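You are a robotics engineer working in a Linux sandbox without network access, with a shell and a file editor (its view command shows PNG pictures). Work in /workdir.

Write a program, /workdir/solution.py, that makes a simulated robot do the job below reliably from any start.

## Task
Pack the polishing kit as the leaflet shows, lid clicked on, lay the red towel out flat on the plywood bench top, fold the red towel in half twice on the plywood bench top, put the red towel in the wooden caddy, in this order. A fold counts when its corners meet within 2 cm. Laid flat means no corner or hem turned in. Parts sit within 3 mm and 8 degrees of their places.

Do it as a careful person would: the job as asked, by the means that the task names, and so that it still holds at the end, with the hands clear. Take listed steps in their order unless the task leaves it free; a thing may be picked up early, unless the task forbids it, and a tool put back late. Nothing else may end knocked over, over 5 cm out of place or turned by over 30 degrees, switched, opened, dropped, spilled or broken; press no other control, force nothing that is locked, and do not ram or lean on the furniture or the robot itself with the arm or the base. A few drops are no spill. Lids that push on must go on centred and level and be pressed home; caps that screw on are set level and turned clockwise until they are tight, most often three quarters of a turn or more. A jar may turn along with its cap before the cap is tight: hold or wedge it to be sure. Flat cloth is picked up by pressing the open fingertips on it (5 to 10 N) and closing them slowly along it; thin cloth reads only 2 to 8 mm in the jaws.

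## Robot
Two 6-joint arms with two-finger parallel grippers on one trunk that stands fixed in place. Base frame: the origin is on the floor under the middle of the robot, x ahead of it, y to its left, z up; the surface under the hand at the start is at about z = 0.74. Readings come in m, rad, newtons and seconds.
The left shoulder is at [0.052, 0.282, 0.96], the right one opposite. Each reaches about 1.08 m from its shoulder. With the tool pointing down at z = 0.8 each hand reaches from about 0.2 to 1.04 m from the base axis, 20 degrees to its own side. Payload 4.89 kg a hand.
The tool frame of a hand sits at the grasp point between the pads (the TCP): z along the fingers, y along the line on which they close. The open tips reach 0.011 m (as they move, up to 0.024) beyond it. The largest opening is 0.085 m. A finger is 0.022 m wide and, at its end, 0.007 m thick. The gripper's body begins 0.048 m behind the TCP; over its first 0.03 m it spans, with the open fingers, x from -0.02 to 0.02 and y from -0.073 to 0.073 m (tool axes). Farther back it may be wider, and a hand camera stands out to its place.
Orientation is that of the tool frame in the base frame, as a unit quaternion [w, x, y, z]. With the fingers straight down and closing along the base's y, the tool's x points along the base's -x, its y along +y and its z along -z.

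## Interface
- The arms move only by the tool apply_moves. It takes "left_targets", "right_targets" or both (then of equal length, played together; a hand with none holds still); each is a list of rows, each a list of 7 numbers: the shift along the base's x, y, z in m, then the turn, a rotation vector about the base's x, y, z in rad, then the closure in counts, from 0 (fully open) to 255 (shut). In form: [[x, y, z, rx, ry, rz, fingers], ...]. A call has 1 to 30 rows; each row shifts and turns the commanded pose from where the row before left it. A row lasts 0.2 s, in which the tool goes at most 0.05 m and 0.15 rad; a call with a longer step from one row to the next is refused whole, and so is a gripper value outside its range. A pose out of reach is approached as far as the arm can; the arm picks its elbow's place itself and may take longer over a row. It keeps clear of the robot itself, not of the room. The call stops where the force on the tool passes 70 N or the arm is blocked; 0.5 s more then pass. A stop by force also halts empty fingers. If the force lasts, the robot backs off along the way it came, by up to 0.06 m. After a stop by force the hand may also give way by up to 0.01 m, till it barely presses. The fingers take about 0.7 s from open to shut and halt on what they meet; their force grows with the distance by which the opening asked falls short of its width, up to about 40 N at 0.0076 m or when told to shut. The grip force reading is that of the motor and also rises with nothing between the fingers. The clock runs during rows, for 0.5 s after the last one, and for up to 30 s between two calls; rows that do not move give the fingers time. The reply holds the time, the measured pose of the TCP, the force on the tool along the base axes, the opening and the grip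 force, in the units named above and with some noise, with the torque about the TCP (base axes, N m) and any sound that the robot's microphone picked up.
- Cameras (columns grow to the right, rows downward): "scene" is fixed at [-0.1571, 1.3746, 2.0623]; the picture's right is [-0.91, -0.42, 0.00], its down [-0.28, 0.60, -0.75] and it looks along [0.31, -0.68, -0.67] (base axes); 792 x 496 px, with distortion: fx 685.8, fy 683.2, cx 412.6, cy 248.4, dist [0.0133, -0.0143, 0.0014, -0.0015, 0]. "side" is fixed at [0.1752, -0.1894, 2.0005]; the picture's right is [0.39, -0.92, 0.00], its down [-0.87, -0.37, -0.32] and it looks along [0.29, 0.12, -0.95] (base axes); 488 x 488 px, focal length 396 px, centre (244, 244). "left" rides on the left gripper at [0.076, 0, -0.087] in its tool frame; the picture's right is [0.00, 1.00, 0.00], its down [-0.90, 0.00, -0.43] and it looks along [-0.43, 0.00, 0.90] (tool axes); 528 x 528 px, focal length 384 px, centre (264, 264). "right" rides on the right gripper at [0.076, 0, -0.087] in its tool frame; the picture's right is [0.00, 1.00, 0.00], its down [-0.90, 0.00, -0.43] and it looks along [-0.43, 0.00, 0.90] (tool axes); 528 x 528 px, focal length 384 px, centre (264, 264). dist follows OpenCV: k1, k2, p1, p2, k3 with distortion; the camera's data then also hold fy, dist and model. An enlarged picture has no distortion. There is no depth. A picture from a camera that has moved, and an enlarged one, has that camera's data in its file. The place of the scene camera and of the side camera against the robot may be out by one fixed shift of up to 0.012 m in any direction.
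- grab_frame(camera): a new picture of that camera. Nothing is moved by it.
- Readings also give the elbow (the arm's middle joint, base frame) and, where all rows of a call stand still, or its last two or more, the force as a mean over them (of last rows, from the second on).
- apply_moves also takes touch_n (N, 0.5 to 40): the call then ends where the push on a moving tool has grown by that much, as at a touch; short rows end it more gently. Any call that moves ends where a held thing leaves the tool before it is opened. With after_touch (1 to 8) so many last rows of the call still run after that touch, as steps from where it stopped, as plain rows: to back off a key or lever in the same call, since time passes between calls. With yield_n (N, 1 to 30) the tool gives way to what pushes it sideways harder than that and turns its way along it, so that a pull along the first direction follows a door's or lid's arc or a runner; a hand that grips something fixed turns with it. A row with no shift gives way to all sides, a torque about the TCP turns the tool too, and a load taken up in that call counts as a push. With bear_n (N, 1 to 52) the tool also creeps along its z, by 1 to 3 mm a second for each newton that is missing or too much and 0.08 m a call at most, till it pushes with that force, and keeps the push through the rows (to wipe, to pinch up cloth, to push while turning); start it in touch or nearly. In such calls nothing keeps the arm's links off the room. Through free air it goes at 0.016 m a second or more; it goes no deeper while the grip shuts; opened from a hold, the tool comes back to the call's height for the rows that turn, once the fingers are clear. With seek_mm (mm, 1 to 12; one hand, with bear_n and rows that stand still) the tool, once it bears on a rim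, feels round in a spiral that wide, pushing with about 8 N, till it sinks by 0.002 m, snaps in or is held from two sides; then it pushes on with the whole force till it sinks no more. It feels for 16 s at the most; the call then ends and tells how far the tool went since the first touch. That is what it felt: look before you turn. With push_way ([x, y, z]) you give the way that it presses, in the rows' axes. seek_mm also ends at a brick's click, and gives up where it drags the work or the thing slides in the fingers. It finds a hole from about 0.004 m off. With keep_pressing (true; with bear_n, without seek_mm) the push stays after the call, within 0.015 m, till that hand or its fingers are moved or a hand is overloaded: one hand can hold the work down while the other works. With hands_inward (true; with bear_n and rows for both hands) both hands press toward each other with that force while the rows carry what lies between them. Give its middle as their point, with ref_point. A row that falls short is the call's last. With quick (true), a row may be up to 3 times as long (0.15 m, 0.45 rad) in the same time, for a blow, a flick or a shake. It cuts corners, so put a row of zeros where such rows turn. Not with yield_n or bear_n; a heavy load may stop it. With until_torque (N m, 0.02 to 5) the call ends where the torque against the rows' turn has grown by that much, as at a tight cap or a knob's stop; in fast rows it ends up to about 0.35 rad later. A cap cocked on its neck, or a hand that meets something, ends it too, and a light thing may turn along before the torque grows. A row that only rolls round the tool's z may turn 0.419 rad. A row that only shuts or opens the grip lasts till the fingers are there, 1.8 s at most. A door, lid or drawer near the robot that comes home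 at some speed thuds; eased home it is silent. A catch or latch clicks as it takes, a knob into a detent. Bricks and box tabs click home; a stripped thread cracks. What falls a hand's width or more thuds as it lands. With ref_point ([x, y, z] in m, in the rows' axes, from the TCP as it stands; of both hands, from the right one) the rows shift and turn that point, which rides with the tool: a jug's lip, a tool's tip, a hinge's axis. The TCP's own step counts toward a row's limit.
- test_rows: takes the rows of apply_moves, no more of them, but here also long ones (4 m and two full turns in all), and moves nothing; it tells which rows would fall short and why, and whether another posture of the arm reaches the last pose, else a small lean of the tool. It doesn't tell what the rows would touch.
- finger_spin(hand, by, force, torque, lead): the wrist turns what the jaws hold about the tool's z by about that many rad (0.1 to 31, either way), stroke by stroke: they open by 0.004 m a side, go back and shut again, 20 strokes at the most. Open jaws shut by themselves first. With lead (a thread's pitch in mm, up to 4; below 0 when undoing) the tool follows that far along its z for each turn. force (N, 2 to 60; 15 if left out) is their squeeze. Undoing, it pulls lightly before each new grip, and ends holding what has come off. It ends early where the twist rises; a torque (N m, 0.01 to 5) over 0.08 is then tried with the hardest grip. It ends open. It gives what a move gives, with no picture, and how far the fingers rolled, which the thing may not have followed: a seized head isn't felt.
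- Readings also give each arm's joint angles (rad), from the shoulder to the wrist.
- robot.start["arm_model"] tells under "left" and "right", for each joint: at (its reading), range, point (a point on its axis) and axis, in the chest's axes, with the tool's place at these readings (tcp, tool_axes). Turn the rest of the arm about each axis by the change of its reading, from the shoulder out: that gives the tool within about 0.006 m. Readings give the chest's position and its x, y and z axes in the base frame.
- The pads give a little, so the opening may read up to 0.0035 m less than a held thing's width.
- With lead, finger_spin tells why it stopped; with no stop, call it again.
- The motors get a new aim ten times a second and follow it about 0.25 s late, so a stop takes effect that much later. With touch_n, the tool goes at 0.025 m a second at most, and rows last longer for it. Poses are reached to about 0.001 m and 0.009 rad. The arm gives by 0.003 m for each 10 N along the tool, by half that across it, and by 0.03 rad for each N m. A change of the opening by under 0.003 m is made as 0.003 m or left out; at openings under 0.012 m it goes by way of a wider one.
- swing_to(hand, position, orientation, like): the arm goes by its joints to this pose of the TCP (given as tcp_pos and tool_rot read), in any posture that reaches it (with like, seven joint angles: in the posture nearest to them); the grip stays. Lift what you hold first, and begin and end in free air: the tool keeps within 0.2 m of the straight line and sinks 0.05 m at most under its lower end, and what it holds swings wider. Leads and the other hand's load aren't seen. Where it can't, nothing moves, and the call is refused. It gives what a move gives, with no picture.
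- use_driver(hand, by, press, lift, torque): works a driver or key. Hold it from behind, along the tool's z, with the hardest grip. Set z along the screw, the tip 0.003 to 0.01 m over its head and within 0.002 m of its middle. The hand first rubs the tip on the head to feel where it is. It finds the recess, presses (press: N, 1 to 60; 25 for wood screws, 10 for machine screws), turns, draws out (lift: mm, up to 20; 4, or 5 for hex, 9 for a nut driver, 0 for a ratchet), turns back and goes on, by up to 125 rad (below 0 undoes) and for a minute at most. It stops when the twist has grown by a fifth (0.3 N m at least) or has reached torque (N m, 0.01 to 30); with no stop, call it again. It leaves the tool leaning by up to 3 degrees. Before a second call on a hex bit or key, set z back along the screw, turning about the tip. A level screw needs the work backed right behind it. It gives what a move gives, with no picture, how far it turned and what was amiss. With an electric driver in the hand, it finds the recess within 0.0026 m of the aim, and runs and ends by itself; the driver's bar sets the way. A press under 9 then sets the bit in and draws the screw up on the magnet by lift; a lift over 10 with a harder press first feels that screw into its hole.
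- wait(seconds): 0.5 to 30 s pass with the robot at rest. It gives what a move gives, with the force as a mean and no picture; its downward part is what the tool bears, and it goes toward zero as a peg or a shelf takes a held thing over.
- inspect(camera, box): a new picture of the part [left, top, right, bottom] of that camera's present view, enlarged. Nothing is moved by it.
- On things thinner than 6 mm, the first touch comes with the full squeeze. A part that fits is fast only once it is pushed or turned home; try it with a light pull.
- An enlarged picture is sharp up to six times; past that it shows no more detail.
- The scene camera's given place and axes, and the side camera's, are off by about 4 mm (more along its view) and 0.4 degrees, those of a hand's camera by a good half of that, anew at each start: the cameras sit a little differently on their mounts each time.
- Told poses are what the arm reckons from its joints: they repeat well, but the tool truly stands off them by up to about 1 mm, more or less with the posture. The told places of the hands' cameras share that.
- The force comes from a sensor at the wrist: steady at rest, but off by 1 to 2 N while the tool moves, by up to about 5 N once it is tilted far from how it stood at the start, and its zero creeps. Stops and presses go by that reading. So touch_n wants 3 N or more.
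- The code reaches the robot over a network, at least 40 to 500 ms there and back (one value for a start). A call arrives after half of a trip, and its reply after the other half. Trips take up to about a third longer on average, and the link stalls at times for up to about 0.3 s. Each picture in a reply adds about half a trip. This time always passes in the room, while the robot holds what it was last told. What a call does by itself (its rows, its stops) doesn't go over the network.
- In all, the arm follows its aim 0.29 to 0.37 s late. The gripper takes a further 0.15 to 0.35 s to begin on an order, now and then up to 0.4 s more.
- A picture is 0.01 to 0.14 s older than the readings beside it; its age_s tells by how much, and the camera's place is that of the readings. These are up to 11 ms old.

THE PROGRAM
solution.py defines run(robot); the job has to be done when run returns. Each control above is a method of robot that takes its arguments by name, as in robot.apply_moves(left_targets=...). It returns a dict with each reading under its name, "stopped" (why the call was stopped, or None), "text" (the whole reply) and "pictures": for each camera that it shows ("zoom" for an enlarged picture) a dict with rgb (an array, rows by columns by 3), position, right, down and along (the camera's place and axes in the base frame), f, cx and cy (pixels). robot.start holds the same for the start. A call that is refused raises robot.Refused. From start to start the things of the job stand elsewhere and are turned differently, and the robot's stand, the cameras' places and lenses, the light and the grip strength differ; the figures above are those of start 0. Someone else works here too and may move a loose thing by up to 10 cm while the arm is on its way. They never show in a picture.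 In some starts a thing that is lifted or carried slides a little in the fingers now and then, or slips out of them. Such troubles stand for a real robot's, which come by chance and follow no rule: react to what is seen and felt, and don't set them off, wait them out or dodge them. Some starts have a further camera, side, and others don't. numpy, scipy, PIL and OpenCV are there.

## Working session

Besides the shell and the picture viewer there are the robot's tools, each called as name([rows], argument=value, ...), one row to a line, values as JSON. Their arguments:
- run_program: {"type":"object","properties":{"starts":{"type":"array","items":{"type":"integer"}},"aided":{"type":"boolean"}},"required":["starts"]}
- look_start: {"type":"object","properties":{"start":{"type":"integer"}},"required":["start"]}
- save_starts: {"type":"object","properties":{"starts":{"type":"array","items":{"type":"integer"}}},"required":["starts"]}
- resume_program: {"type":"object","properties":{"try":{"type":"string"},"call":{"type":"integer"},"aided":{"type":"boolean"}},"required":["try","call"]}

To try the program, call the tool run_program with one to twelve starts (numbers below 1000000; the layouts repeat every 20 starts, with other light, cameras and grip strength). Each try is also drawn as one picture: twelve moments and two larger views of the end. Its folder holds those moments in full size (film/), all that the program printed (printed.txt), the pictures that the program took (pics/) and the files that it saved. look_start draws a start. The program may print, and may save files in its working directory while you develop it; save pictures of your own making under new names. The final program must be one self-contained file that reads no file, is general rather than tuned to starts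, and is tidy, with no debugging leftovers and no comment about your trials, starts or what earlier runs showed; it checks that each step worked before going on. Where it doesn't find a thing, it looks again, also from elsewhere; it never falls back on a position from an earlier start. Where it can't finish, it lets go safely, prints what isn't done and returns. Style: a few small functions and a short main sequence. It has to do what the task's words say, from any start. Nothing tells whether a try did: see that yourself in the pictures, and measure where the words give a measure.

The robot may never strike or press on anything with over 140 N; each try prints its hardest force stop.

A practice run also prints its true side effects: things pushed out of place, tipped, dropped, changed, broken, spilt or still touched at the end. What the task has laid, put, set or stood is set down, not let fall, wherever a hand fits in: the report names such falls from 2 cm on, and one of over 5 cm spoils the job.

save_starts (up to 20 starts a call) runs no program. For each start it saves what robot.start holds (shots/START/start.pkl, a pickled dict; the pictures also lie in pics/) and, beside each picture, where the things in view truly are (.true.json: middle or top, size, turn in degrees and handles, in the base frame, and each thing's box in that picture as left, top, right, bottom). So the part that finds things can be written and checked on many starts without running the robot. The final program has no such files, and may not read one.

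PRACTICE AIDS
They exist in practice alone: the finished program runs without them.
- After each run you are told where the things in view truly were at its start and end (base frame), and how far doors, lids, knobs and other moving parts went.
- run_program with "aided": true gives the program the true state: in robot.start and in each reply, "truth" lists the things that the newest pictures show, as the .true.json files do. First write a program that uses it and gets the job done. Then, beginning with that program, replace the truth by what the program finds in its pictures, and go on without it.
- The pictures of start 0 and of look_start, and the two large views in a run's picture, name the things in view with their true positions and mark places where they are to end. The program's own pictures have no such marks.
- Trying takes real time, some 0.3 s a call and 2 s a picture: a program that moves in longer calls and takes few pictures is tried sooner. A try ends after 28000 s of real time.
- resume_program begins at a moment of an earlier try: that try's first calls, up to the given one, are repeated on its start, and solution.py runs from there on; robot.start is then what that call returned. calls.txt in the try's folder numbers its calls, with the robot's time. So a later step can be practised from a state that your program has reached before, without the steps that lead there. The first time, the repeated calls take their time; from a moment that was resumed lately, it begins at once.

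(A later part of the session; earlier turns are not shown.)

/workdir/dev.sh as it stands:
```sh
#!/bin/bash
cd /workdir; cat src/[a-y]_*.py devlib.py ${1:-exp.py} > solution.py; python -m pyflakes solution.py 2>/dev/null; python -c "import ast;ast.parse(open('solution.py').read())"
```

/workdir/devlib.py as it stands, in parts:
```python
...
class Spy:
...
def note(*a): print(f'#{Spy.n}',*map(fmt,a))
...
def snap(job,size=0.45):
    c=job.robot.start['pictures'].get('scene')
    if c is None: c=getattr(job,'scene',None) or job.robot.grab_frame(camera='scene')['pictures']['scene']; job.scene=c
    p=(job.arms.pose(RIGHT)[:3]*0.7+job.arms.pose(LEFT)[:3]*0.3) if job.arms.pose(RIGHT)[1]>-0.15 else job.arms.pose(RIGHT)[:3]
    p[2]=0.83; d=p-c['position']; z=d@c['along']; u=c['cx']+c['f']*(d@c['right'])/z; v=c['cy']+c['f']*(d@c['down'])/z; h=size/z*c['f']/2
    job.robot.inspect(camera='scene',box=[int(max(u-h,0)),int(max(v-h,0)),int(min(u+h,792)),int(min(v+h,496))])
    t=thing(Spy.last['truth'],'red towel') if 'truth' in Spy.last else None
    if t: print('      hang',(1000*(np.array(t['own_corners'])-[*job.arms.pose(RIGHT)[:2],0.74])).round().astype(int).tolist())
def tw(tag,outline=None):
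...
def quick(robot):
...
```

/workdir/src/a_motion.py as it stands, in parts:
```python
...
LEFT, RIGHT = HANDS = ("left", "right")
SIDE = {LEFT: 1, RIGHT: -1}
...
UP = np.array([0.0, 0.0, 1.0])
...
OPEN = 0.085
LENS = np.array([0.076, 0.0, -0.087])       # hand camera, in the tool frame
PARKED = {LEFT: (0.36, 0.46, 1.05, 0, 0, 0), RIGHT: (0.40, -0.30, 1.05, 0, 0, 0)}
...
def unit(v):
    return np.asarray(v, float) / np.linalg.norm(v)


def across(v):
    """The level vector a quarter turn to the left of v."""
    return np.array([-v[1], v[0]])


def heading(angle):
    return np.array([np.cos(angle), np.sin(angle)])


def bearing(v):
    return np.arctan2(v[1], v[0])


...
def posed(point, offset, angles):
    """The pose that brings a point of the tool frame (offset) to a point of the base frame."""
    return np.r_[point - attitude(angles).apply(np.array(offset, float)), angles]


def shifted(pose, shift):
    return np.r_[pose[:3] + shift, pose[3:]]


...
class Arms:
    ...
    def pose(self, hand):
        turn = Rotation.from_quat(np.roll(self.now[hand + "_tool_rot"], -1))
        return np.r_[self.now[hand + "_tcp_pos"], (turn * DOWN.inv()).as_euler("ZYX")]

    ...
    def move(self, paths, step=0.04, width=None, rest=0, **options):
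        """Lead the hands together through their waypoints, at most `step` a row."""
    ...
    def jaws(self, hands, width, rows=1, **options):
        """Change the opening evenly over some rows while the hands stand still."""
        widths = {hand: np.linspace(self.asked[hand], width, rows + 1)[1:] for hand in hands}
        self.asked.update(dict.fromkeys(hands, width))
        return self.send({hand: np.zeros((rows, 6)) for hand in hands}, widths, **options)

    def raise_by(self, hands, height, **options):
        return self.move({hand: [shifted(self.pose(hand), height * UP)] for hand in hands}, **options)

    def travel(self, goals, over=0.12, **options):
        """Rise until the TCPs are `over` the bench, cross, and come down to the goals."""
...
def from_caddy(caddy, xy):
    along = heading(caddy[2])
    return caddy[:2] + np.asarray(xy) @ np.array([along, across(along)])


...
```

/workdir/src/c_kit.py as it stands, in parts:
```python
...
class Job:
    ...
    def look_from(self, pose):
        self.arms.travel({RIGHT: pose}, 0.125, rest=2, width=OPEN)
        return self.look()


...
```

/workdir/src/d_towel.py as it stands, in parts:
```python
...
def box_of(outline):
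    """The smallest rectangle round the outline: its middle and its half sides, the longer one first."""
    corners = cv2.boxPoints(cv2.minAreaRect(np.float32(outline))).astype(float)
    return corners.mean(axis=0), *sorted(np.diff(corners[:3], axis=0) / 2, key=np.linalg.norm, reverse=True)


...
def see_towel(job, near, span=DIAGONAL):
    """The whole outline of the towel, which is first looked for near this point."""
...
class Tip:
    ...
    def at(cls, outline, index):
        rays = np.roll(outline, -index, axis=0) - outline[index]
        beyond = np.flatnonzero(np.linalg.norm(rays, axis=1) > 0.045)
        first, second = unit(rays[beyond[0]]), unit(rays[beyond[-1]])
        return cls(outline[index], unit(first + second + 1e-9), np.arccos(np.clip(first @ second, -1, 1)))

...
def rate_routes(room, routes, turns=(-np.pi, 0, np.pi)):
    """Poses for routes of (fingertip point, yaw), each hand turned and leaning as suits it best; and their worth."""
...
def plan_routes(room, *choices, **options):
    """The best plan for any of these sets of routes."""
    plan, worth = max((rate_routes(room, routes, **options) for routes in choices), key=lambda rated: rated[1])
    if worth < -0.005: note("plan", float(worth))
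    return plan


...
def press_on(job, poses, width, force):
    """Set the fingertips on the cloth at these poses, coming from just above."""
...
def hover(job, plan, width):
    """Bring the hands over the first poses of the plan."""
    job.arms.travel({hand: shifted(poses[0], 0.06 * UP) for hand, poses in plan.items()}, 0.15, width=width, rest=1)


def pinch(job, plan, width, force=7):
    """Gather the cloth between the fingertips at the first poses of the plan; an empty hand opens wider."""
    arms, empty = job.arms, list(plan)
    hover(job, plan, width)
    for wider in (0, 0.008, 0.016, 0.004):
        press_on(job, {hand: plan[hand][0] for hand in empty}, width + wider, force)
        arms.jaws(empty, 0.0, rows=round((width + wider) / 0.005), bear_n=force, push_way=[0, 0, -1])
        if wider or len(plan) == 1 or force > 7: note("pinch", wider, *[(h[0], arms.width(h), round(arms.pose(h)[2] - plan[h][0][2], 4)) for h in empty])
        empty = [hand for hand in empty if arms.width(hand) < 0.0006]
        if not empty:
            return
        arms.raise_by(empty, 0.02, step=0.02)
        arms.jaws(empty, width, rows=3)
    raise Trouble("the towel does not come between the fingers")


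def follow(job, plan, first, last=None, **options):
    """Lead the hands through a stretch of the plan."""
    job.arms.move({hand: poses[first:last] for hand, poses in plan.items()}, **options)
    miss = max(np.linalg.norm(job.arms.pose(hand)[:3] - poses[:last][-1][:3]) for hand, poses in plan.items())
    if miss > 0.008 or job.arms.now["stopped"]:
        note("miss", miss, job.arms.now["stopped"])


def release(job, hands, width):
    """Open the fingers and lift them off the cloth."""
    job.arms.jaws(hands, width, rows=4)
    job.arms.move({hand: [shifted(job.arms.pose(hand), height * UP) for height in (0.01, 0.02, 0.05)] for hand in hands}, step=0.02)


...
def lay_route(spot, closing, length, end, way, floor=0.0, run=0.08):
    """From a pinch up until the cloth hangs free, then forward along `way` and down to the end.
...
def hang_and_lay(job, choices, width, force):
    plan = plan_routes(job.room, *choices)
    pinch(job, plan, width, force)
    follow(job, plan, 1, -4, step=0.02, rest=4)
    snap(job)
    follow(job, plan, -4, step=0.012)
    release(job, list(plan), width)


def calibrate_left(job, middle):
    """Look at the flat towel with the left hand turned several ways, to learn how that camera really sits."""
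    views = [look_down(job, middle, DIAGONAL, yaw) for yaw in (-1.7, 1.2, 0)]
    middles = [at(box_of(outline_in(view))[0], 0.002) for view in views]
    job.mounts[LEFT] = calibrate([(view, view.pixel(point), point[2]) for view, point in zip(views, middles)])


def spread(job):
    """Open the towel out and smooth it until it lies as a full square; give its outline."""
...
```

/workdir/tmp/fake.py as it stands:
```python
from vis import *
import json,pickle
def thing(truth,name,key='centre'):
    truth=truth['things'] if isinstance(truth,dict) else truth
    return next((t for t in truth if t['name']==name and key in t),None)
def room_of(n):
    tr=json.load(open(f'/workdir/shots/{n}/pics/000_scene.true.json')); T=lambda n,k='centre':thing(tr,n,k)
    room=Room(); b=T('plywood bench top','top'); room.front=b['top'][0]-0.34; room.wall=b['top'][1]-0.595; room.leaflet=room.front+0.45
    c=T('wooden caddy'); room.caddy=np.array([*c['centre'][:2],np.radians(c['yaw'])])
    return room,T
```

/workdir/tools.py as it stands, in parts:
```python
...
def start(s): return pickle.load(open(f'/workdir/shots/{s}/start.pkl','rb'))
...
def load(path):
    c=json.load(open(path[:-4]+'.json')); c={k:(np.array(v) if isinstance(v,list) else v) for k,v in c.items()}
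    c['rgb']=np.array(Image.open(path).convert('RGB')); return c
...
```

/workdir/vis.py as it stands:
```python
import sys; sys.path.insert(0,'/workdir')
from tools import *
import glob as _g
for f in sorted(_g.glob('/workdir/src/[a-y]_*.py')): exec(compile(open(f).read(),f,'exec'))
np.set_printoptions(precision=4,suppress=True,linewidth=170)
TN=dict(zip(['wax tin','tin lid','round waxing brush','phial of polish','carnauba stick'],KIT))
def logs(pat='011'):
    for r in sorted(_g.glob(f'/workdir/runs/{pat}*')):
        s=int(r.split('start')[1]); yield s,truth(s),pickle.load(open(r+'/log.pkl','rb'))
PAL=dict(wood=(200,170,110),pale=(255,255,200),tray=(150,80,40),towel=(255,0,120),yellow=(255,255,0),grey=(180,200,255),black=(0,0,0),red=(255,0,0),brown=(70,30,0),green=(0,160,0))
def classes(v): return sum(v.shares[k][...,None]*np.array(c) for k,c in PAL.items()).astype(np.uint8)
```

View /workdir/tmp/sheet.png

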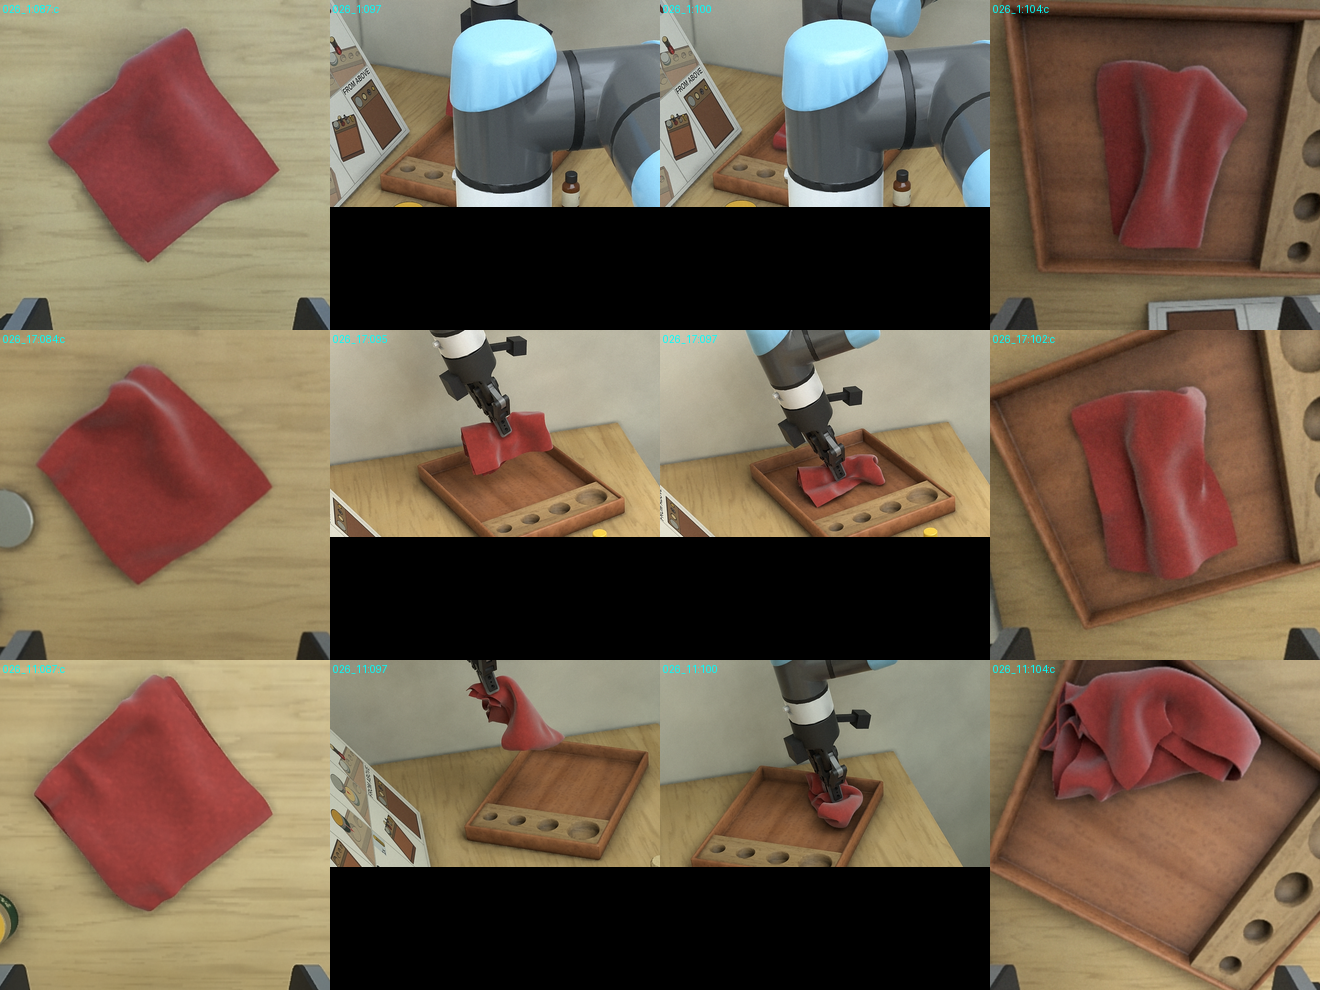

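```bash
cd /workdir
python - <<'EOF'
s=open('src/d_towel.py').read()
s=s.replace('''    pinch(job, plan, width, force)
    follow(job, plan, 1, -4, step=0.02, rest=4)
    snap(job)
    follow(job, plan, -4, step=0.012)
    release(job, list(plan), width)
''','''    pinch(job, plan, width, force)
    moved(job, width)
    follow(job, plan, 1, -4, step=0.02, rest=4)
    if width > 0.045: snap(job)
    follow(job, plan, -4, step=0.012)
''').replace("press_on(job, {hand: plan[hand][0] for hand in empty}, width + wider, force)","press_on(job, {hand: plan[hand][0] for hand in empty}, min(OPEN, width + wider), force)")
s=s.replace("if wider or len(plan) == 1 or force > 7: note","if force > 7: note")
open('src/d_towel.py','w').write(s)
open('devlib.py','a').write('''
def corners(): return np.array(thing(Spy.last['truth'],'red towel')['own_corners'])
def mark(job,A):
    c=corners(); o=np.argsort(c[:,:2]@A); job.ref=(c,A,sorted(o[:2],key=lambda i:c[i,2])+sorted(o[2:],key=lambda i:c[i,2]))
def moved(job,width):
    if width<0.045 or not hasattr(job,'ref'): return
    job.robot.grab_frame(camera='left'); c,A,o=job.ref; d=(corners()-c)[o,:2]*1000
    print('      order',[int(i) for i in o],'along',(d@A).round(),'lat',(d@across(A)).round())
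''')
EOF
cat > exp.py <<'EOF'
def fold_once(job,outline,home,A):
    m,a,b=box_of(outline); line=max((a,-a,b,-b),key=lambda v:v[1]); u=unit(line)
    way=across(A); half=np.linalg.norm(line)-0.02
    hang_and_lay(job,[{h:lay_route(m+SIDE[h]*half*u,across(u),0.155,home+0.065*way+SIDE[h]*half*A,way) for h in HANDS}],0.04,7)
    release(job,HANDS,0.04)
def run(robot):
    job=quick(robot); room=job.room; arms=job.arms
    seed=int(robot.start['left_tcp_pos'][0]*1e4)
    outline=spread(job); m=box_of(outline)[0]
    calibrate_left(job,m); outline=see_towel(job,m)
    home=np.array([room.front+0.23,max(p[0][1] for p in room.places.values())+0.22]); A=heading(0.5)
    fold_once(job,outline,home,A)
    outline=see_towel(job,home,0.36); tw('fold1',outline); m,a,b=box_of(outline); A=unit(a)*np.sign(a[0]); B=across(A)
    W,F=[(0.085,10),(0.07,12),(0.075,8)][seed%3]; note('variant',W,F)
    if seed%3==2:
        plan=plan_routes(room,{h:[(at(m+SIDE[h]*A*d),0) for d in (0.07,0.063)] for h in HANDS},turns=np.arange(-1.6,1.7,0.4))
        hover(job,plan,0.0); press_on(job,{h:p[0] for h,p in plan.items()},0.0,4)
        arms.move({h:[np.r_[p[1][:2],arms.pose(h)[2:]]] for h,p in plan.items()},step=0.003,bear_n=4,push_way=[0,0,-1])
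        arms.raise_by(HANDS,0.05,step=0.02)
        outline=see_towel(job,home,0.36); tw('hump',outline); m,a,b=box_of(outline); A=unit(a)*np.sign(a[0]); B=across(A)
    mark(job,A); L=0.163-W/2+0.012; half=np.linalg.norm(b)-0.018
    hang_and_lay(job,[{h:lay_route(m+SIDE[h]*half*B,A,L,m-0.1*A+SIDE[h]*half*B,-A,0.003) for h in HANDS}],W,F)
    arms.jaws(HANDS,0.03,rows=4)
    arms.move({h:[shifted(arms.pose(h),np.r_[-0.06*A,0.004])] for h in HANDS},step=0.012)
    arms.raise_by(HANDS,0.05,step=0.02)
    outline=see_towel(job,m-0.05*A,0.25); c=tw('fold2',outline); m,a,b=box_of(outline)
    arms.travel({LEFT:PARKED[LEFT]},0.15)
    tray=from_caddy(room.caddy,(0,-0.037))
    out=max((a,-a,b,-b),key=lambda v:v@A); spot=m+out-0.05*unit(out)-0.01*B
    choices=[]
    for k in (0,2):
        way=heading(room.caddy[2]+k*np.pi/2); route=lay_route(spot,out,0.088,tray+0.03*way,way,0.01,0.05)
        route[2:2]=[(route[1][0]+0.1*UP,route[1][1]),(route[2][0]+0.03*UP,route[2][1])]
        turn=(bearing(way)-bearing(out)+np.pi)%(2*np.pi)-np.pi
        route[3:]=[(p,route[0][1]+turn) for p,_ in route[3:]]; choices.append({RIGHT:route})
    del job.ref
    hang_and_lay(job,choices,0.07,12)
    arms.jaws([RIGHT],0.0,rows=5,bear_n=6,push_way=[0,0,-1])
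    arms.jaws([RIGHT],0.075,rows=15,bear_n=6,push_way=[0,0,-1])
    arms.raise_by([RIGHT],0.05,step=0.02)
    job.look_from(posed(at(tray),LENS+0.35*np.array([-0.2,0,0.98]),(0,0,0))); tw('tray')
EOF
./dev.sh; cat > tmp/chk.py <<'EOF'
from fake import *
import vis
def W(room,*routes):
    plan,w=max((rate_routes(room,r) for r in routes),key=lambda x:x[1]); return round(float(w),3),[(float(round(ps[0][3],1)),float(round(ps[0][4],1))) for h,ps in plan.items()]
for n in range(20):
    room,T=room_of(n); c=np.array(T('red towel')['own_corners'])[:,:2]; m=(c[1]+c[3])/2; d=bearing(c[3]-c[1]); u=heading(d+np.pi/4)
    py=max(T(k)['centre'][1] for k in TN if T(k))
    home=np.array([room.front+0.23,py+0.22]); A=heading(0.5); way=B=across(A); half=.143
    r1=W(room,{h:lay_route(m+SIDE[h]*half*u,across(u),0.155,home+0.065*way+SIDE[h]*half*A,way) for h in HANDS})
    r2=W(room,{h:lay_route(home+SIDE[h]*.064*B,A,.135,home-0.1*A+SIDE[h]*.064*B,-A,0.003) for h in HANDS})
    tray=from_caddy(room.caddy,(0,-0.037)); out=A; spot=home-0.02*A; choices=[]
    for k in (0,2):
        way=heading(room.caddy[2]+k*np.pi/2); route=lay_route(spot,out,0.088,tray+0.03*way,way,0.01,0.05)
        turn=(bearing(way)-bearing(out)+np.pi)%(2*np.pi)-np.pi
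        route[2:]=[(p,route[0][1]+turn) for p,_ in route[2:]]; choices.append({RIGHT:route})
    print(n,home.round(2),r1,r2,W(room,*choices))
EOF
./py tmp/chk.py
```

```text
0 [0.58 0.21] (0.033, [(1.7, -0.0), (1.7, -0.0)]) (0.029, [(-1.1, -0.0), (2.1, -0.3)]) (0.016, [(2.1, -0.0)])
1 [0.68 0.18] (0.03, [(1.7, -0.1), (1.7, -0.1)]) (-0.021, [(-1.1, -0.0), (-1.1, 0.6)]) (0.018, [(-1.1, -0.0)])
2 [0.68 0.26] (0.033, [(1.7, -0.0), (1.7, -0.0)]) (-0.064, [(-1.1, -0.0), (-1.1, 0.6)]) (0.016, [(-1.1, 0.1)])
3 [0.73 0.31] (0.03, [(1.7, -0.1), (1.7, -0.1)]) (-0.13, [(-1.1, -0.0), (-1.1, 0.6)]) (-0.023, [(-1.1, 0.6)])
4 [0.73 0.25] (0.028, [(1.5, -0.2), (1.5, -0.2)]) (-0.098, [(-1.1, -0.0), (-1.1, 0.6)]) (0.01, [(-1.1, 0.5)])
5 [0.78 0.12] (-0.006, [(1.4, -0.6), (1.4, -0.6)]) (-0.083, [(-1.1, -0.0), (2.1, -0.2)]) (0.016, [(2.1, -0.0)])
6 [0.78 0.12] (-0.008, [(1.9, -0.6), (1.9, -0.6)]) (-0.084, [(-1.1, -0.0), (2.1, -0.2)]) (0.016, [(2.1, -0.0)])
7 [0.73 0.21] (0.026, [(1.6, -0.3), (1.6, -0.2)]) (-0.08, [(-1.1, -0.0), (-1.1, 0.6)]) (0.016, [(-1.1, 0.1)])
8 [0.73 0.23] (0.028, [(1.5, -0.2), (1.5, -0.2)]) (-0.088, [(-1.1, -0.0), (-1.1, 0.6)]) (0.013, [(-1.1, 0.3)])
9 [0.78 0.13] (-0.004, [(1.5, -0.6), (1.5, -0.6)]) (-0.086, [(-1.1, -0.0), (2.1, -0.2)]) (0.013, [(-1.1, 0.3)])
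10 [0.58 0.31] (0.032, [(2.0, -0.0), (2.0, -0.0)]) (-0.013, [(-1.1, -0.0), (-1.1, 0.6)]) (0.015, [(-1.1, 0.2)])
11 [0.68 0.2 ] (0.034, [(1.4, -0.0), (1.4, -0.0)]) (-0.031, [(-1.1, -0.0), (-1.1, 0.6)]) (0.013, [(-1.1, -0.3)])
12 [0.73 0.18] (0.026, [(1.7, -0.3), (1.7, -0.2)]) (-0.068, [(-1.1, -0.0), (-1.1, 0.6)]) (0.015, [(-1.1, -0.2)])
13 [0.73 0.13] (0.021, [(1.9, -0.4), (1.9, -0.3)]) (-0.047, [(-1.1, -0.0), (-1.1, 0.6)]) (0.018, [(-1.1, -0.0)])
14 [0.58 0.33] (0.034, [(1.5, -0.0), (1.5, -0.0)]) (-0.025, [(-1.1, -0.0), (-1.1, 0.6)]) (0.016, [(2.1, -0.0)])
15 [0.73 0.19] (0.025, [(1.8, -0.3), (1.8, -0.2)]) (-0.07, [(-1.1, -0.0), (-1.1, 0.6)]) (0.016, [(-1.1, -0.1)])
16 [0.58 0.3 ] (0.032, [(1.9, -0.0), (1.9, -0.0)]) (-0.004, [(-1.1, -0.0), (-1.1, 0.6)]) (0.016, [(-1.1, -0.1)])
17 [0.68 0.22] (0.033, [(1.9, -0.0), (1.9, -0.0)]) (-0.039, [(-1.1, -0.0), (-1.1, 0.6)]) (0.013, [(-1.1, -0.3)])
18 [0.78 0.22] (0.017, [(1.5, -0.5), (1.5, -0.6)]) (-0.13, [(-1.1, -0.0), (-1.1, 0.6)]) (-0.015, [(-1.1, 0.6)])
19 [0.68 0.23] (0.034, [(1.4, -0.0), (1.4, -0.0)]) (-0.049, [(-1.1, -0.0), (-1.1, 0.6)]) (0.013, [(-1.1, 0.3)])
```

```bash
cd /workdir && sed -i 's/room.front+0.23/room.front+0.21/; s/heading(0.5)/heading(0.4)/; s/m-0.1\*A+SIDE/m-0.15*A+SIDE/; s/see_towel(job,m-0.05\*A,0.25)/see_towel(job,m-0.1*A,0.25)/; s/values())+0.22/values())+0.2/' exp.py && sed -i 's/room.front+0.23,py+0.22/room.front+0.21,py+0.2/; s/heading(0.5)/heading(0.4)/; s/home-0.1\*A/home-0.15*A/; s/spot=home-0.02\*A/spot=home-0.07*A/' tmp/chk.py && ./dev.sh && ./py tmp/chk.py | awk '$1==0||$1==1||$1==11||$1==17||$1==19||$1==13||$1==12||$1==7'; python - <<'EOF'
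import pickle
for n in range(60):
    if n%20 in (0,1,11,17,19,13):
        s=pickle.load(open(f'/workdir/shots/{n}/start.pkl','rb')); print(n,int(s['left_tcp_pos'][0]*1e4)%3,end='; ')
EOF
```

```text
0 [0.56 0.19] (0.033, [(1.7, -0.0), (1.7, -0.0)]) (0.031, [(-1.2, -0.0), (2.0, -0.2)]) (0.016, [(2.0, -0.0)])
1 [0.66 0.16] (0.033, [(1.7, -0.0), (1.7, -0.0)]) (0.031, [(-1.2, -0.0), (2.0, -0.2)]) (0.018, [(-1.2, -0.0)])
7 [0.71 0.19] (0.028, [(1.6, -0.2), (1.6, -0.2)]) (0.019, [(-1.2, -0.0), (-1.2, 0.6)]) (0.018, [(-1.2, -0.0)])
11 [0.66 0.18] (0.034, [(1.4, -0.0), (1.4, -0.0)]) (0.031, [(-1.2, -0.0), (2.0, -0.2)]) (0.013, [(-1.2, -0.3)])
12 [0.71 0.16] (0.027, [(1.7, -0.2), (1.7, -0.2)]) (0.026, [(-1.2, -0.0), (-1.2, 0.6)]) (0.015, [(-1.2, -0.2)])
13 [0.71 0.11] (0.022, [(1.9, -0.4), (1.9, -0.3)]) (0.031, [(-1.2, -0.0), (2.0, -0.2)]) (0.018, [(-1.2, -0.0)])
17 [0.66 0.2 ] (0.033, [(1.9, -0.0), (1.9, -0.0)]) (0.031, [(-1.2, -0.0), (2.0, -0.2)]) (0.013, [(-1.2, -0.3)])
19 [0.66 0.21] (0.034, [(1.4, -0.0), (1.4, -0.0)]) (0.029, [(-1.2, -0.0), (2.0, -0.3)]) (0.012, [(-1.2, -0.3)])
0 0; 1 1; 11 0; 13 1; 17 0; 19 1; 20 2; 21 0; 31 0; 33 0; 37 0; 39 2; 40 1; 41 0; 51 0; 53 2; 57 2; 59 0; 
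```

run_program(starts=[0,1,20,11,13,39,17,19,57], aided=true)

```text
start 0: the program ran to its end; ended at 211 s after 88 calls; force stops 0; side effects: none; picture: runs/028_start0/film.png
truly, at the start (base frame, m): wooden caddy middle [0.595, -0.324, 0.755], turned -96.0 degrees; wax tin middle [0.707, -0.134, 0.755], turned -45.0 degrees; round waxing brush middle [0.563, -0.15, 0.776], turned -95.0 degrees; phial of polish middle [0.395, -0.145, 0.776], turned -18.0 degrees; carnauba stick middle [0.437, -0.082, 0.765], turned 133.0 degrees; tin lid middle [0.604, -0.01, 0.745], turned 83.0 degrees; red towel middle [0.523, 0.196, 0.744], its own corners [[0.484, 0.167, 0.742], [0.386, 0.011, 0.741], [0.522, 0.238, 0.742], [0.672, 0.373, 0.741]], 68% lying open; plywood bench top top [0.69, 0.015, 0.74], turned -90.0 degrees; wooden caddy top [0.559, -0.32, 0.745], turned -96.0 degrees; leaflet middle [0.907, -0.102, 0.873], turned -88.0 degrees
truly, at the end (base frame, m): wooden caddy middle [0.595, -0.324, 0.755], turned -96.0 degrees; wax tin middle [0.707, -0.134, 0.755], turned -45.0 degrees; round waxing brush middle [0.575, -0.183, 0.774], turned -140.0 degrees; phial of polish middle [0.395, -0.145, 0.776], turned -18.0 degrees; carnauba stick middle [0.437, -0.082, 0.765], turned 133.0 degrees; tin lid middle [0.604, -0.025, 0.745], turned 103.0 degrees; red towel middle [0.572, -0.251, 0.762], its own corners [[0.496, -0.299, 0.746], [0.518, -0.141, 0.741], [0.518, -0.138, 0.743], [0.487, -0.383, 0.746]], 36% lying open; plywood bench top top [0.69, 0.015, 0.74], turned -90.0 degrees; wooden caddy top [0.559, -0.32, 0.745], turned -96.0 degrees; leaflet middle [0.907, -0.102, 0.873], turned -88.0 degrees
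#59 TW fold1 open 0.520 top 15 01,12,23,30,02,13: 328 5 328 8 332 324 box 326 x 161 fill 0.968 area 0.481
#59 variant 0.085 10
#63 ! apply_moves stopped in row 5 (left hand): the held thing left the tool; the commanded pose is now the measured one []
#63 pinch 0 ('l', 0.06, -0.0033) ('r', 0.0592, -0.0029)
      order [1, 2, 0, 3] along [ 13.  14. -11. -12.] lat [1. 3. 1. 3.]
      hang [[101, 38, 1], [-180, -83, 1], [-182, -87, 3], [99, 31, 4]]
#74 TW fold2 open 0.480 top 27 01,12,23,30,02,13: 305 4 304 7 309 301 box 303 x 168 fill 0.929 area 0.447
#79 pinch 0 ('r', 0.006, 0.0025)
      hang [[-59, -11, 89], [-98, 164, 1], [-102, 166, 3], [-68, -10, 105]]
#88 TW tray open 0.360 top 71 01,12,23,30,02,13: 159 2 246 84 162 243 
       [[0, 0, 6], [22, 158, 1], [22, 161, 3], [-9, -84, 6]]

start 1: the program ran to its end; ended at 240 s after 77 calls; force stops 0; side effects: none; picture: runs/028_start1/film.png
truly, at the start (base frame, m): wooden caddy middle [0.749, -0.358, 0.755], turned -2.0 degrees; wax tin middle [0.777, -0.127, 0.755], turned -88.0 degrees; round waxing brush middle [0.739, -0.043, 0.776], turned 24.0 degrees; phial of polish middle [0.561, -0.261, 0.776], turned -47.0 degrees; carnauba stick middle [0.521, -0.15, 0.765], turned 50.0 degrees; tin lid middle [0.668, -0.132, 0.745], turned -139.0 degrees; red towel middle [0.634, 0.195, 0.744], its own corners [[0.594, 0.167, 0.742], [0.493, 0.013, 0.741], [0.634, 0.237, 0.742], [0.787, 0.369, 0.741]], 68% lying open; plywood bench top top [0.79, -0.035, 0.74], turned -90.0 degrees; wooden caddy top [0.748, -0.395, 0.745], turned -2.0 degrees
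truly, at the end (base frame, m): wooden caddy middle [0.749, -0.358, 0.755], turned -2.0 degrees; wax tin middle [0.777, -0.127, 0.755], turned -88.0 degrees; round waxing brush middle [0.739, -0.043, 0.776], turned 24.0 degrees; phial of polish middle [0.561, -0.261, 0.776], turned -47.0 degrees; carnauba stick middle [0.521, -0.15, 0.765], turned 50.0 degrees; tin lid middle [0.668, -0.132, 0.745], turned -139.0 degrees; red towel middle [0.72, -0.385, 0.751], its own corners [[0.802, -0.426, 0.746], [0.79, -0.454, 0.746], [0.776, -0.467, 0.746], [0.802, -0.46, 0.752]], 25% lying open; plywood bench top top [0.79, -0.035, 0.74], turned -90.0 degrees; wooden caddy top [0.748, -0.395, 0.745], turned -2.0 degrees; leaflet middle [1.002, -0.187, 0.873], turned -87.0 degrees
#50 TW fold1 open 0.510 top 14 01,12,23,30,02,13: 329 4 327 8 331 325 box 328 x 164 fill 0.962 area 0.490
#50 variant 0.070 12
#54 pinch 0 ('l', 0.0059, 0.0014) ('r', 0.0046, 0.0024)
      order [1, 2, 0, 3] along [ 31.  32. -28. -28.] lat [-3. -2. -4.  1.]
      hang [[-4, 6, 9], [-3, -10, 23], [-18, -19, 25], [10, -8, 25]]
#63 TW fold2 open 0.280 top 17 01,12,23,30,02,13: 22 10 10 23 32 5 box 179 x 168 fill 0.931 area 0.264
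       [[0, 0, 1], [-13, -18, 2], [-18, -27, 1], [-9, -22, 5]]
#68 pinch 0 ('r', 0.0066, 0.0034)
      hang [[35, -39, 104], [35, -41, 122], [33, -53, 118], [44, -49, 123]]
#77 TW tray open 0.250 top 32 01,12,23,30,02,13: 30 19 26 34 48 13 
       [[0, 0, 6], [-12, -28, 6], [-26, -41, 6], [0, -34, 12]]

start 20: the program ran to its end; ended at 248 s after 84 calls; force stops 0; side effects: none; picture: runs/028_start20/film.png
truly, at the start (base frame, m): wooden caddy middle [0.595, -0.324, 0.755], turned -96.0 degrees; wax tin middle [0.707, -0.134, 0.755], turned -45.0 degrees; round waxing brush middle [0.563, -0.15, 0.776], turned -95.0 degrees; phial of polish middle [0.395, -0.145, 0.776], turned -18.0 degrees; carnauba stick middle [0.437, -0.082, 0.765], turned 133.0 degrees; tin lid middle [0.604, -0.01, 0.745], turned 83.0 degrees; red towel middle [0.523, 0.196, 0.744], its own corners [[0.484, 0.167, 0.742], [0.386, 0.011, 0.741], [0.522, 0.238, 0.742], [0.672, 0.373, 0.741]], 68% lying open; plywood bench top top [0.69, 0.015, 0.74], turned -90.0 degrees; wooden caddy top [0.559, -0.32, 0.745], turned -96.0 degrees; leaflet middle [0.907, -0.102, 0.873], turned -88.0 degrees
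truly, at the end (base frame, m): wooden caddy middle [0.595, -0.324, 0.755], turned -96.0 degrees; wax tin middle [0.707, -0.134, 0.755], turned -45.0 degrees; round waxing brush middle [0.55, -0.179, 0.773], turned -82.0 degrees; phial of polish middle [0.395, -0.145, 0.776], turned -18.0 degrees; carnauba stick middle [0.437, -0.082, 0.765], turned 133.0 degrees; tin lid middle [0.604, -0.01, 0.745], turned 83.0 degrees; red towel middle [0.573, -0.292, 0.754], its own corners [[0.501, -0.369, 0.746], [0.497, -0.358, 0.747], [0.498, -0.343, 0.748], [0.551, -0.271, 0.755]], 25% lying open; plywood bench top top [0.69, 0.015, 0.74], turned -90.0 degrees; wooden caddy top [0.559, -0.32, 0.745], turned -96.0 degrees; leaflet middle [0.907, -0.102, 0.873], turned -88.0 degrees
#50 TW fold1 open 0.520 top 14 01,12,23,30,02,13: 328 5 329 5 330 327 box 331 x 165 fill 0.962 area 0.496
#50 variant 0.075 8
#50 plan -0.011
#57 TW hump open 0.510 top 14 01,12,23,30,02,13: 325 3 325 5 327 323 box 328 x 166 fill 0.960 area 0.494
#61 pinch 0 ('l', 0.0083, 0.0021) ('r', 0.0061, 0.0022)
      order [1, 2, 0, 3] along [ 39.  40. -30. -34.] lat [-8. -9. -3. -4.]
      hang [[5, -4, 24], [8, -12, 37], [-8, -23, 39], [15, -5, 33]]
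#70 TW fold2 open 0.290 top 22 01,12,23,30,02,13: 15 7 33 55 22 40 box 187 x 184 fill 0.867 area 0.283
       [[0, 0, 1], [-10, -12, 2], [-14, -18, 1], [-33, -45, 1]]
#75 pinch 0 ('r', 0.0077, 0.0029)
      hang [[-52, -12, 111], [-55, -9, 119], [-58, -8, 120], [-4, 42, 98]]
#84 TW tray open 0.250 top 39 01,12,23,30,02,13: 11 15 89 110 26 102 
       [[0, 0, 6], [-4, 11, 7], [-3, 26, 8], [50, 98, 15]]

start 11: the program ran to its end; ended at 218 s after 72 calls; force stops 0; side effects: none; picture: runs/028_start11/film.png
truly, at the start (base frame, m): wooden caddy middle [0.684, -0.364, 0.755], turned -31.0 degrees; wax tin middle [0.761, -0.022, 0.755], turned -90.0 degrees; round waxing brush middle [0.59, -0.049, 0.776], turned 129.0 degrees; phial of polish middle [0.5, -0.086, 0.776], turned -31.0 degrees; carnauba stick middle [0.521, -0.033, 0.765], turned -73.0 degrees; tin lid middle [0.789, -0.106, 0.745], turned 138.0 degrees; red towel middle [0.668, 0.24, 0.744], its own corners [[0.622, 0.222, 0.742], [0.485, 0.099, 0.741], [0.678, 0.28, 0.742], [0.858, 0.37, 0.741]], 68% lying open; plywood bench top top [0.79, 0.015, 0.74], turned -90.0 degrees; wooden caddy top [0.665, -0.395, 0.745], turned -31.0 degrees
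truly, at the end (base frame, m): wooden caddy middle [0.684, -0.364, 0.755], turned -31.0 degrees; wax tin middle [0.761, -0.022, 0.755], turned -90.0 degrees; round waxing brush middle [0.59, -0.049, 0.776], turned 129.0 degrees; phial of polish middle [0.5, -0.086, 0.776], turned -31.0 degrees; carnauba stick middle [0.521, -0.033, 0.765], turned -73.0 degrees; tin lid middle [0.789, -0.106, 0.745], turned 138.0 degrees; red towel middle [0.649, -0.379, 0.753], its own corners [[0.699, -0.466, 0.746], [0.695, -0.442, 0.746], [0.678, -0.451, 0.746], [0.672, -0.476, 0.757]], 25% lying open; plywood bench top top [0.79, 0.015, 0.74], turned -90.0 degrees; wooden caddy top [0.665, -0.395, 0.745], turned -31.0 degrees; leaflet middle [1.024, -0.179, 0.873], turned -89.0 degrees
#45 TW fold1 open 0.520 top 15 01,12,23,30,02,13: 328 7 328 7 332 325 box 331 x 164 fill 0.960 area 0.493
#45 variant 0.085 10
#49 pinch 0 ('l', 0.0097, 0.0009) ('r', 0.0097, 0.0022)
      order [1, 2, 0, 3] along [ 38.  40. -37. -37.] lat [ 1.  5. -2. -1.]
      hang [[2, 11, 13], [3, 3, 12], [-10, -8, 17], [12, -2, 29]]
#58 TW fold2 open 0.280 top 18 01,12,23,30,02,13: 20 10 17 30 25 26 box 182 x 174 fill 0.946 area 0.283
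       [[0, 0, 5], [11, -17, 2], [4, -25, 1], [-13, -28, 5]]
#63 pinch 0 ('r', 0.0063, 0.0031)
      hang [[21, -43, 97], [34, -54, 92], [27, -59, 74], [27, -62, 123]]
#72 TW tray open 0.250 top 33 01,12,23,30,02,13: 24 19 25 28 25 41 
       [[0, 0, 6], [-4, 24, 6], [-21, 15, 6], [-27, -10, 17]]

start 13: the program ran to its end; ended at 219 s after 79 calls; force stops 0; side effects: none; picture: runs/028_start13/film.png
truly, at the start (base frame, m): wooden caddy middle [0.678, -0.313, 0.755], turned -90.0 degrees; wax tin middle [0.824, -0.116, 0.755], turned -46.0 degrees; round waxing brush middle [0.561, -0.14, 0.776], turned -112.0 degrees; phial of polish middle [0.627, -0.086, 0.776], turned 107.0 degrees; carnauba stick middle [0.667, -0.155, 0.765], turned 68.0 degrees; tin lid middle [0.721, -0.086, 0.745], turned 87.0 degrees; red towel middle [0.69, 0.194, 0.744], its own corners [[0.659, 0.155, 0.742], [0.603, -0.02, 0.741], [0.678, 0.234, 0.742], [0.789, 0.402, 0.741]], 68% lying open; plywood bench top top [0.84, -0.035, 0.74], turned -90.0 degrees; wooden caddy top [0.641, -0.313, 0.745], turned -90.0 degrees
truly, at the end (base frame, m): wooden caddy middle [0.678, -0.313, 0.755], turned -90.0 degrees; wax tin middle [0.824, -0.116, 0.755], turned -46.0 degrees; round waxing brush middle [0.561, -0.14, 0.776], turned -112.0 degrees; phial of polish middle [0.627, -0.086, 0.776], turned 107.0 degrees; carnauba stick middle [0.608, -0.132, 0.751], turned -53.0 degrees; tin lid middle [0.721, -0.086, 0.745], turned 87.0 degrees; red towel middle [0.629, -0.337, 0.753], its own corners [[0.684, -0.246, 0.746], [0.698, -0.267, 0.746], [0.688, -0.259, 0.746], [0.709, -0.264, 0.746]], 25% lying open; plywood bench top top [0.84, -0.035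, 0.74], turned -90.0 degrees; wooden caddy top [0.641, -0.313, 0.745], turned -90.0 degrees; leaflet middle [0.997, -0.235, 0.873], turned -97.0 degrees
#52 TW fold1 open 0.520 top 14 01,12,23,30,02,13: 328 4 329 4 331 325 box 328 x 162 fill 0.960 area 0.482
#52 variant 0.070 12
#56 pinch 0 ('l', 0.0069, 0.0021) ('r', 0.0039, 0.0036)
      order [1, 2, 0, 3] along [ 29.  33. -22. -27.] lat [-2. -2.  1.  2.]
      hang [[-4, -2, 8], [-12, -16, 25], [-19, -20, 27], [15, -10, 27]]
#65 TW fold2 open 0.280 top 17 01,12,23,30,02,13: 33 2 10 30 36 8 box 187 x 168 fill 0.911 area 0.271
       [[0, 0, 1], [-24, -24, 1], [-26, -26, 1], [-16, -26, 3]]
#70 pinch 0 ('r', 0.0099, 0.0044)
      hang [[45, 32, 104], [62, 16, 117], [64, 20, 112], [55, 28, 126]]
#79 TW tray open 0.250 top 34 01,12,23,30,02,13: 25 12 21 30 13 11 
       [[0, 0, 6], [14, -21, 6], [4, -13, 6], [25, -18, 6]]

start 39: the program ran to its end; ended at 227 s after 83 calls; force stops 0; side effects: none; picture: runs/028_start39/film.png
truly, at the start (base frame, m): wooden caddy middle [0.667, -0.377, 0.755], turned 23.0 degrees; wax tin middle [0.714, 0.014, 0.755], turned -94.0 degrees; round waxing brush middle [0.522, -0.031, 0.776], turned -92.0 degrees; phial of polish middle [0.481, -0.14, 0.776], turned 170.0 degrees; carnauba stick middle [0.776, -0.119, 0.765], turned -22.0 degrees; tin lid middle [0.812, -0.054, 0.745], turned 85.0 degrees; red towel middle [0.653, 0.262, 0.744], its own corners [[0.607, 0.244, 0.742], [0.471, 0.121, 0.741], [0.663, 0.303, 0.742], [0.843, 0.394, 0.741]], 68% lying open; plywood bench top top [0.79, 0.015, 0.74], turned -90.0 degrees; wooden caddy top [0.681, -0.411, 0.745], turned 23.0 degrees; leaflet middle [1.001, -0.21, 0.873], turned -96.0 degrees
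truly, at the end (base frame, m): wooden caddy middle [0.667, -0.377, 0.755], turned 23.0 degrees; wax tin middle [0.714, 0.014, 0.755], turned -94.0 degrees; round waxing brush middle [0.522, -0.031, 0.776], turned -92.0 degrees; phial of polish middle [0.481, -0.14, 0.776], turned 170.0 degrees; carnauba stick middle [0.776, -0.119, 0.765], turned -22.0 degrees; tin lid middle [0.812, -0.054, 0.745], turned 85.0 degrees; red towel middle [0.695, -0.412, 0.753], its own corners [[0.593, -0.382, 0.746], [0.635, -0.366, 0.746], [0.654, -0.343, 0.746], [0.594, -0.374, 0.746]], 24% lying open; plywood bench top top [0.79, 0.015, 0.74], turned -90.0 degrees; wooden caddy top [0.681, -0.411, 0.745], turned 23.0 degrees; leaflet middle [1.001, -0.21, 0.873], turned -96.0 degrees
#47 TW fold1 open 0.520 top 14 01,12,23,30,02,13: 329 5 328 6 330 327 box 328 x 163 fill 0.966 area 0.487
#47 variant 0.075 8
#47 plan -0.014
#56 TW hump open 0.510 top 14 01,12,23,30,02,13: 324 5 325 5 325 324 box 325 x 163 fill 0.967 area 0.484
#60 pinch 0 ('l', 0.0036, 0.0016) ('r', 0.0047, 0.0016)
      order [1, 2, 0, 3] along [ 27.  39. -28. -30.] lat [ 4. -3.  2.  3.]
      hang [[-4, -2, 26], [-6, -2, 26], [-12, -14, 38], [19, 3, 31]]
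#69 TW fold2 open 0.270 top 24 01,12,23,30,02,13: 4 19 16 6 20 8 box 170 x 170 fill 0.956 area 0.262
       [[0, 0, 2], [-4, 2, 1], [-15, -14, 1], [-1, -6, 5]]
#74 pinch 0 ('r', 0.0047, 0.003)
      hang [[-38, 42, 100], [-27, 42, 95], [-30, 52, 99], [-34, 48, 111]]
#83 TW tray open 0.240 top 34 01,12,23,30,02,13: 44 29 67 8 72 41 
       [[0, 0, 6], [42, 16, 6], [61, 39, 6], [1, 8, 6]]

start 17: the program ran to its end; ended at 222 s after 74 calls; force stops 0; side effects: none; picture: runs/028_start17/film.png
truly, at the start (base frame, m): wooden caddy middle [0.683, -0.376, 0.755], turned 18.0 degrees; wax tin middle [0.778, -0.05, 0.755], turned -3.0 degrees; round waxing brush middle [0.584, -0.071, 0.776], turned -38.0 degrees; phial of polish middle [0.485, -0.05, 0.776], turned -170.0 degrees; carnauba stick middle [0.6, -0.148, 0.765], turned -24.0 degrees; tin lid middle [0.693, -0.005, 0.745], turned 99.0 degrees; red towel middle [0.629, 0.244, 0.744], its own corners [[0.595, 0.209, 0.742], [0.524, 0.039, 0.741], [0.621, 0.285, 0.742], [0.746, 0.443, 0.741]], 68% lying open; plywood bench top top [0.79, 0.015, 0.74], turned -90.0 degrees; wooden caddy top [0.694, -0.412, 0.745], turned 18.0 degrees
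truly, at the end (base frame, m): wooden caddy middle [0.683, -0.377, 0.755], turned 18.0 degrees; wax tin middle [0.778, -0.05, 0.755], turned -3.0 degrees; round waxing brush middle [0.584, -0.071, 0.776], turned -38.0 degrees; phial of polish middle [0.485, -0.05, 0.776], turned -170.0 degrees; carnauba stick middle [0.6, -0.148, 0.765], turned -24.0 degrees; tin lid middle [0.693, -0.005, 0.745], turned 99.0 degrees; red towel middle [0.671, -0.405, 0.752], its own corners [[0.777, -0.434, 0.746], [0.768, -0.433, 0.746], [0.759, -0.445, 0.746], [0.775, -0.455, 0.746]], 25% lying open; plywood bench top top [0.79, 0.015, 0.74], turned -90.0 degrees; wooden caddy top [0.694, -0.412, 0.745], turned 18.0 degrees
#47 TW fold1 open 0.510 top 14 01,12,23,30,02,13: 329 3 328 6 331 326 box 328 x 163 fill 0.956 area 0.485
#47 variant 0.085 10
#51 pinch 0 ('l', 0.0048, 0.0013) ('r', 0.0056, 0.0023)
      order [1, 2, 0, 3] along [ 41.  42. -41. -40.] lat [-2. -1. -4. -2.]
      hang [[2, 0, 21], [-10, -5, 25], [-15, -17, 31], [15, -6, 33]]
#60 TW fold2 open 0.270 top 28 01,12,23,30,02,13: 8 14 7 17 22 12 box 177 x 170 fill 0.935 area 0.265
       [[0, 0, 1], [-8, -4, 1], [-14, -17, 1], [-7, -16, 5]]
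#65 pinch 0 ('r', 0.01, 0.0029)
      hang [[52, -40, 112], [39, -39, 115], [37, -47, 123], [64, -44, 127]]
#74 TW tray open 0.250 top 32 01,12,23,30,02,13: 9 15 18 21 21 23 
       [[0, 0, 6], [-9, 1, 6], [-18, -11, 6], [-2, -21, 6]]

start 19: the program ran to its end; ended at 220 s after 76 calls; force stops 0; side effects: none; picture: runs/028_start19/film.png
truly, at the start (base frame, m): wooden caddy middle [0.667, -0.376, 0.755], turned 23.0 degrees; wax tin middle [0.714, 0.014, 0.755], turned -94.0 degrees; round waxing brush middle [0.522, -0.03, 0.776], turned -92.0 degrees; phial of polish middle [0.481, -0.14, 0.776], turned 170.0 degrees; carnauba stick middle [0.776, -0.118, 0.765], turned -22.0 degrees; tin lid middle [0.812, -0.054, 0.745], turned 85.0 degrees; red towel middle [0.653, 0.263, 0.744], its own corners [[0.607, 0.245, 0.742], [0.471, 0.121, 0.741], [0.663, 0.303, 0.742], [0.843, 0.394, 0.741]], 68% lying open; plywood bench top top [0.79, 0.015, 0.74], turned -90.0 degrees; wooden caddy top [0.681, -0.41, 0.745], turned 23.0 degrees; leaflet middle [1.001, -0.209, 0.873], turned -96.0 degrees
truly, at the end (base frame, m): wooden caddy middle [0.667, -0.376, 0.755], turned 23.0 degrees; wax tin middle [0.714, 0.014, 0.755], turned -94.0 degrees; round waxing brush middle [0.522, -0.03, 0.776], turned -92.0 degrees; phial of polish middle [0.481, -0.14, 0.776], turned 170.0 degrees; carnauba stick middle [0.776, -0.118, 0.765], turned -22.0 degrees; tin lid middle [0.812, -0.054, 0.745], turned 85.0 degrees; red towel middle [0.686, -0.412, 0.753], its own corners [[0.629, -0.357, 0.746], [0.637, -0.355, 0.746], [0.625, -0.348, 0.747], [0.595, -0.373, 0.746]], 23% lying open; plywood bench top top [0.79, 0.015, 0.74], turned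 -90.0 degrees; wooden caddy top [0.681, -0.41, 0.745], turned 23.0 degrees; leaflet middle [1.001, -0.209, 0.873], turned -96.0 degrees
#47 TW fold1 open 0.510 top 14 01,12,23,30,02,13: 328 6 329 5 329 329 box 325 x 162 fill 0.960 area 0.478
#47 variant 0.070 12
#51 pinch 0 ('l', 0.0041, 0.0013) ('r', 0.0044, 0.0013)
      order [1, 2, 0, 3] along [ 30.  44. -30. -31.] lat [-1. -7. -2. -1.]
      hang [[8, -4, 24], [5, -1, 23], [1, -15, 33], [15, -4, 27]]
#62 TW fold2 open 0.270 top 25 01,12,23,30,02,13: 1 19 16 2 19 3 box 167 x 165 fill 0.948 area 0.248
       [[0, 0, 3], [-1, 1, 1], [-7, -18, 1], [-2, -2, 5]]
#67 pinch 0 ('r', 0.0071, 0.0031)
      hang [[-36, 46, 100], [-34, 47, 95], [-32, 54, 107], [-41, 41, 104]]
#76 TW tray open 0.230 top 37 01,12,23,30,02,13: 8 13 39 37 9 45 
       [[0, 0, 6], [8, 2, 6], [-4, 9, 7], [-34, -16, 6]]

start 57: the program ran to its end; ended at 217 s after 86 calls; force stops 0; side effects: none; picture: runs/028_start57/film.png
truly, at the start (base frame, m): wooden caddy middle [0.683, -0.376, 0.755], turned 18.0 degrees; wax tin middle [0.778, -0.05, 0.755], turned -3.0 degrees; round waxing brush middle [0.584, -0.071, 0.776], turned -38.0 degrees; phial of polish middle [0.485, -0.05, 0.776], turned -170.0 degrees; carnauba stick middle [0.6, -0.148, 0.765], turned -24.0 degrees; tin lid middle [0.693, -0.005, 0.745], turned 99.0 degrees; red towel middle [0.629, 0.244, 0.744], its own corners [[0.595, 0.209, 0.742], [0.524, 0.039, 0.741], [0.621, 0.285, 0.742], [0.746, 0.443, 0.741]], 68% lying open; plywood bench top top [0.79, 0.015, 0.74], turned -90.0 degrees; wooden caddy top [0.694, -0.412, 0.745], turned 18.0 degrees
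truly, at the end (base frame, m): wooden caddy middle [0.683, -0.376, 0.755], turned 18.0 degrees; wax tin middle [0.778, -0.05, 0.755], turned -3.0 degrees; round waxing brush middle [0.584, -0.071, 0.776], turned -38.0 degrees; phial of polish middle [0.485, -0.05, 0.776], turned -170.0 degrees; carnauba stick middle [0.6, -0.148, 0.765], turned -24.0 degrees; tin lid middle [0.693, -0.005, 0.745], turned 99.0 degrees; red towel middle [0.702, 0.173, 0.749], its own corners [[0.848, 0.169, 0.741], [0.571, 0.064, 0.741], [0.666, 0.053, 0.741], [0.802, 0.139, 0.741]], 42% lying open; plywood bench top top [0.79, 0.015, 0.74], turned -90.0 degrees; wooden caddy top [0.694, -0.412, 0.745], turned 18.0 degrees
#47 TW fold1 open 0.510 top 15 01,12,23,30,02,13: 328 5 329 5 329 328 box 327 x 162 fill 0.963 area 0.480
#47 variant 0.075 8
#47 plan -0.013
#56 TW hump open 0.510 top 14 01,12,23,30,02,13: 324 5 325 5 326 323 box 322 x 163 fill 0.962 area 0.477
#60 ! apply_moves stopped in row 3 (left hand): the held thing left the tool; the commanded pose is now the measured one []
#60 pinch 0 ('l', 0.0603, -0.0037) ('r', 0.0588, -0.003)
      order [1, 2, 0, 3] along [ 8.  9. -7. -8.] lat [-1.  2. -1. -0.]
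      hang [[98, 32, 1], [-187, -90, 1], [-187, -92, 3], [98, 27, 2]]
#71 TW fold2 open 0.490 top 23 01,12,23,30,02,13: 309 2 308 4 310 308 box 308 x 167 fill 0.942 area 0.457
#72 plan -0.016
#76 pinch 0 ('r', 0.0092, 0.0014)
#78 miss 0.555 None
      hang [[78, -17, 1], [-193, -118, 1], [-100, -129, 1], [31, -34, 124]]
#81 miss 0.587 None
#86 TW tray open 0.420 top 42 01,12,23,30,02,13: 296 95 160 54 215 242 
       [[0, 0, 1], [-277, -105, 1], [-182, -116, 1], [-46, -30, 1]]
```

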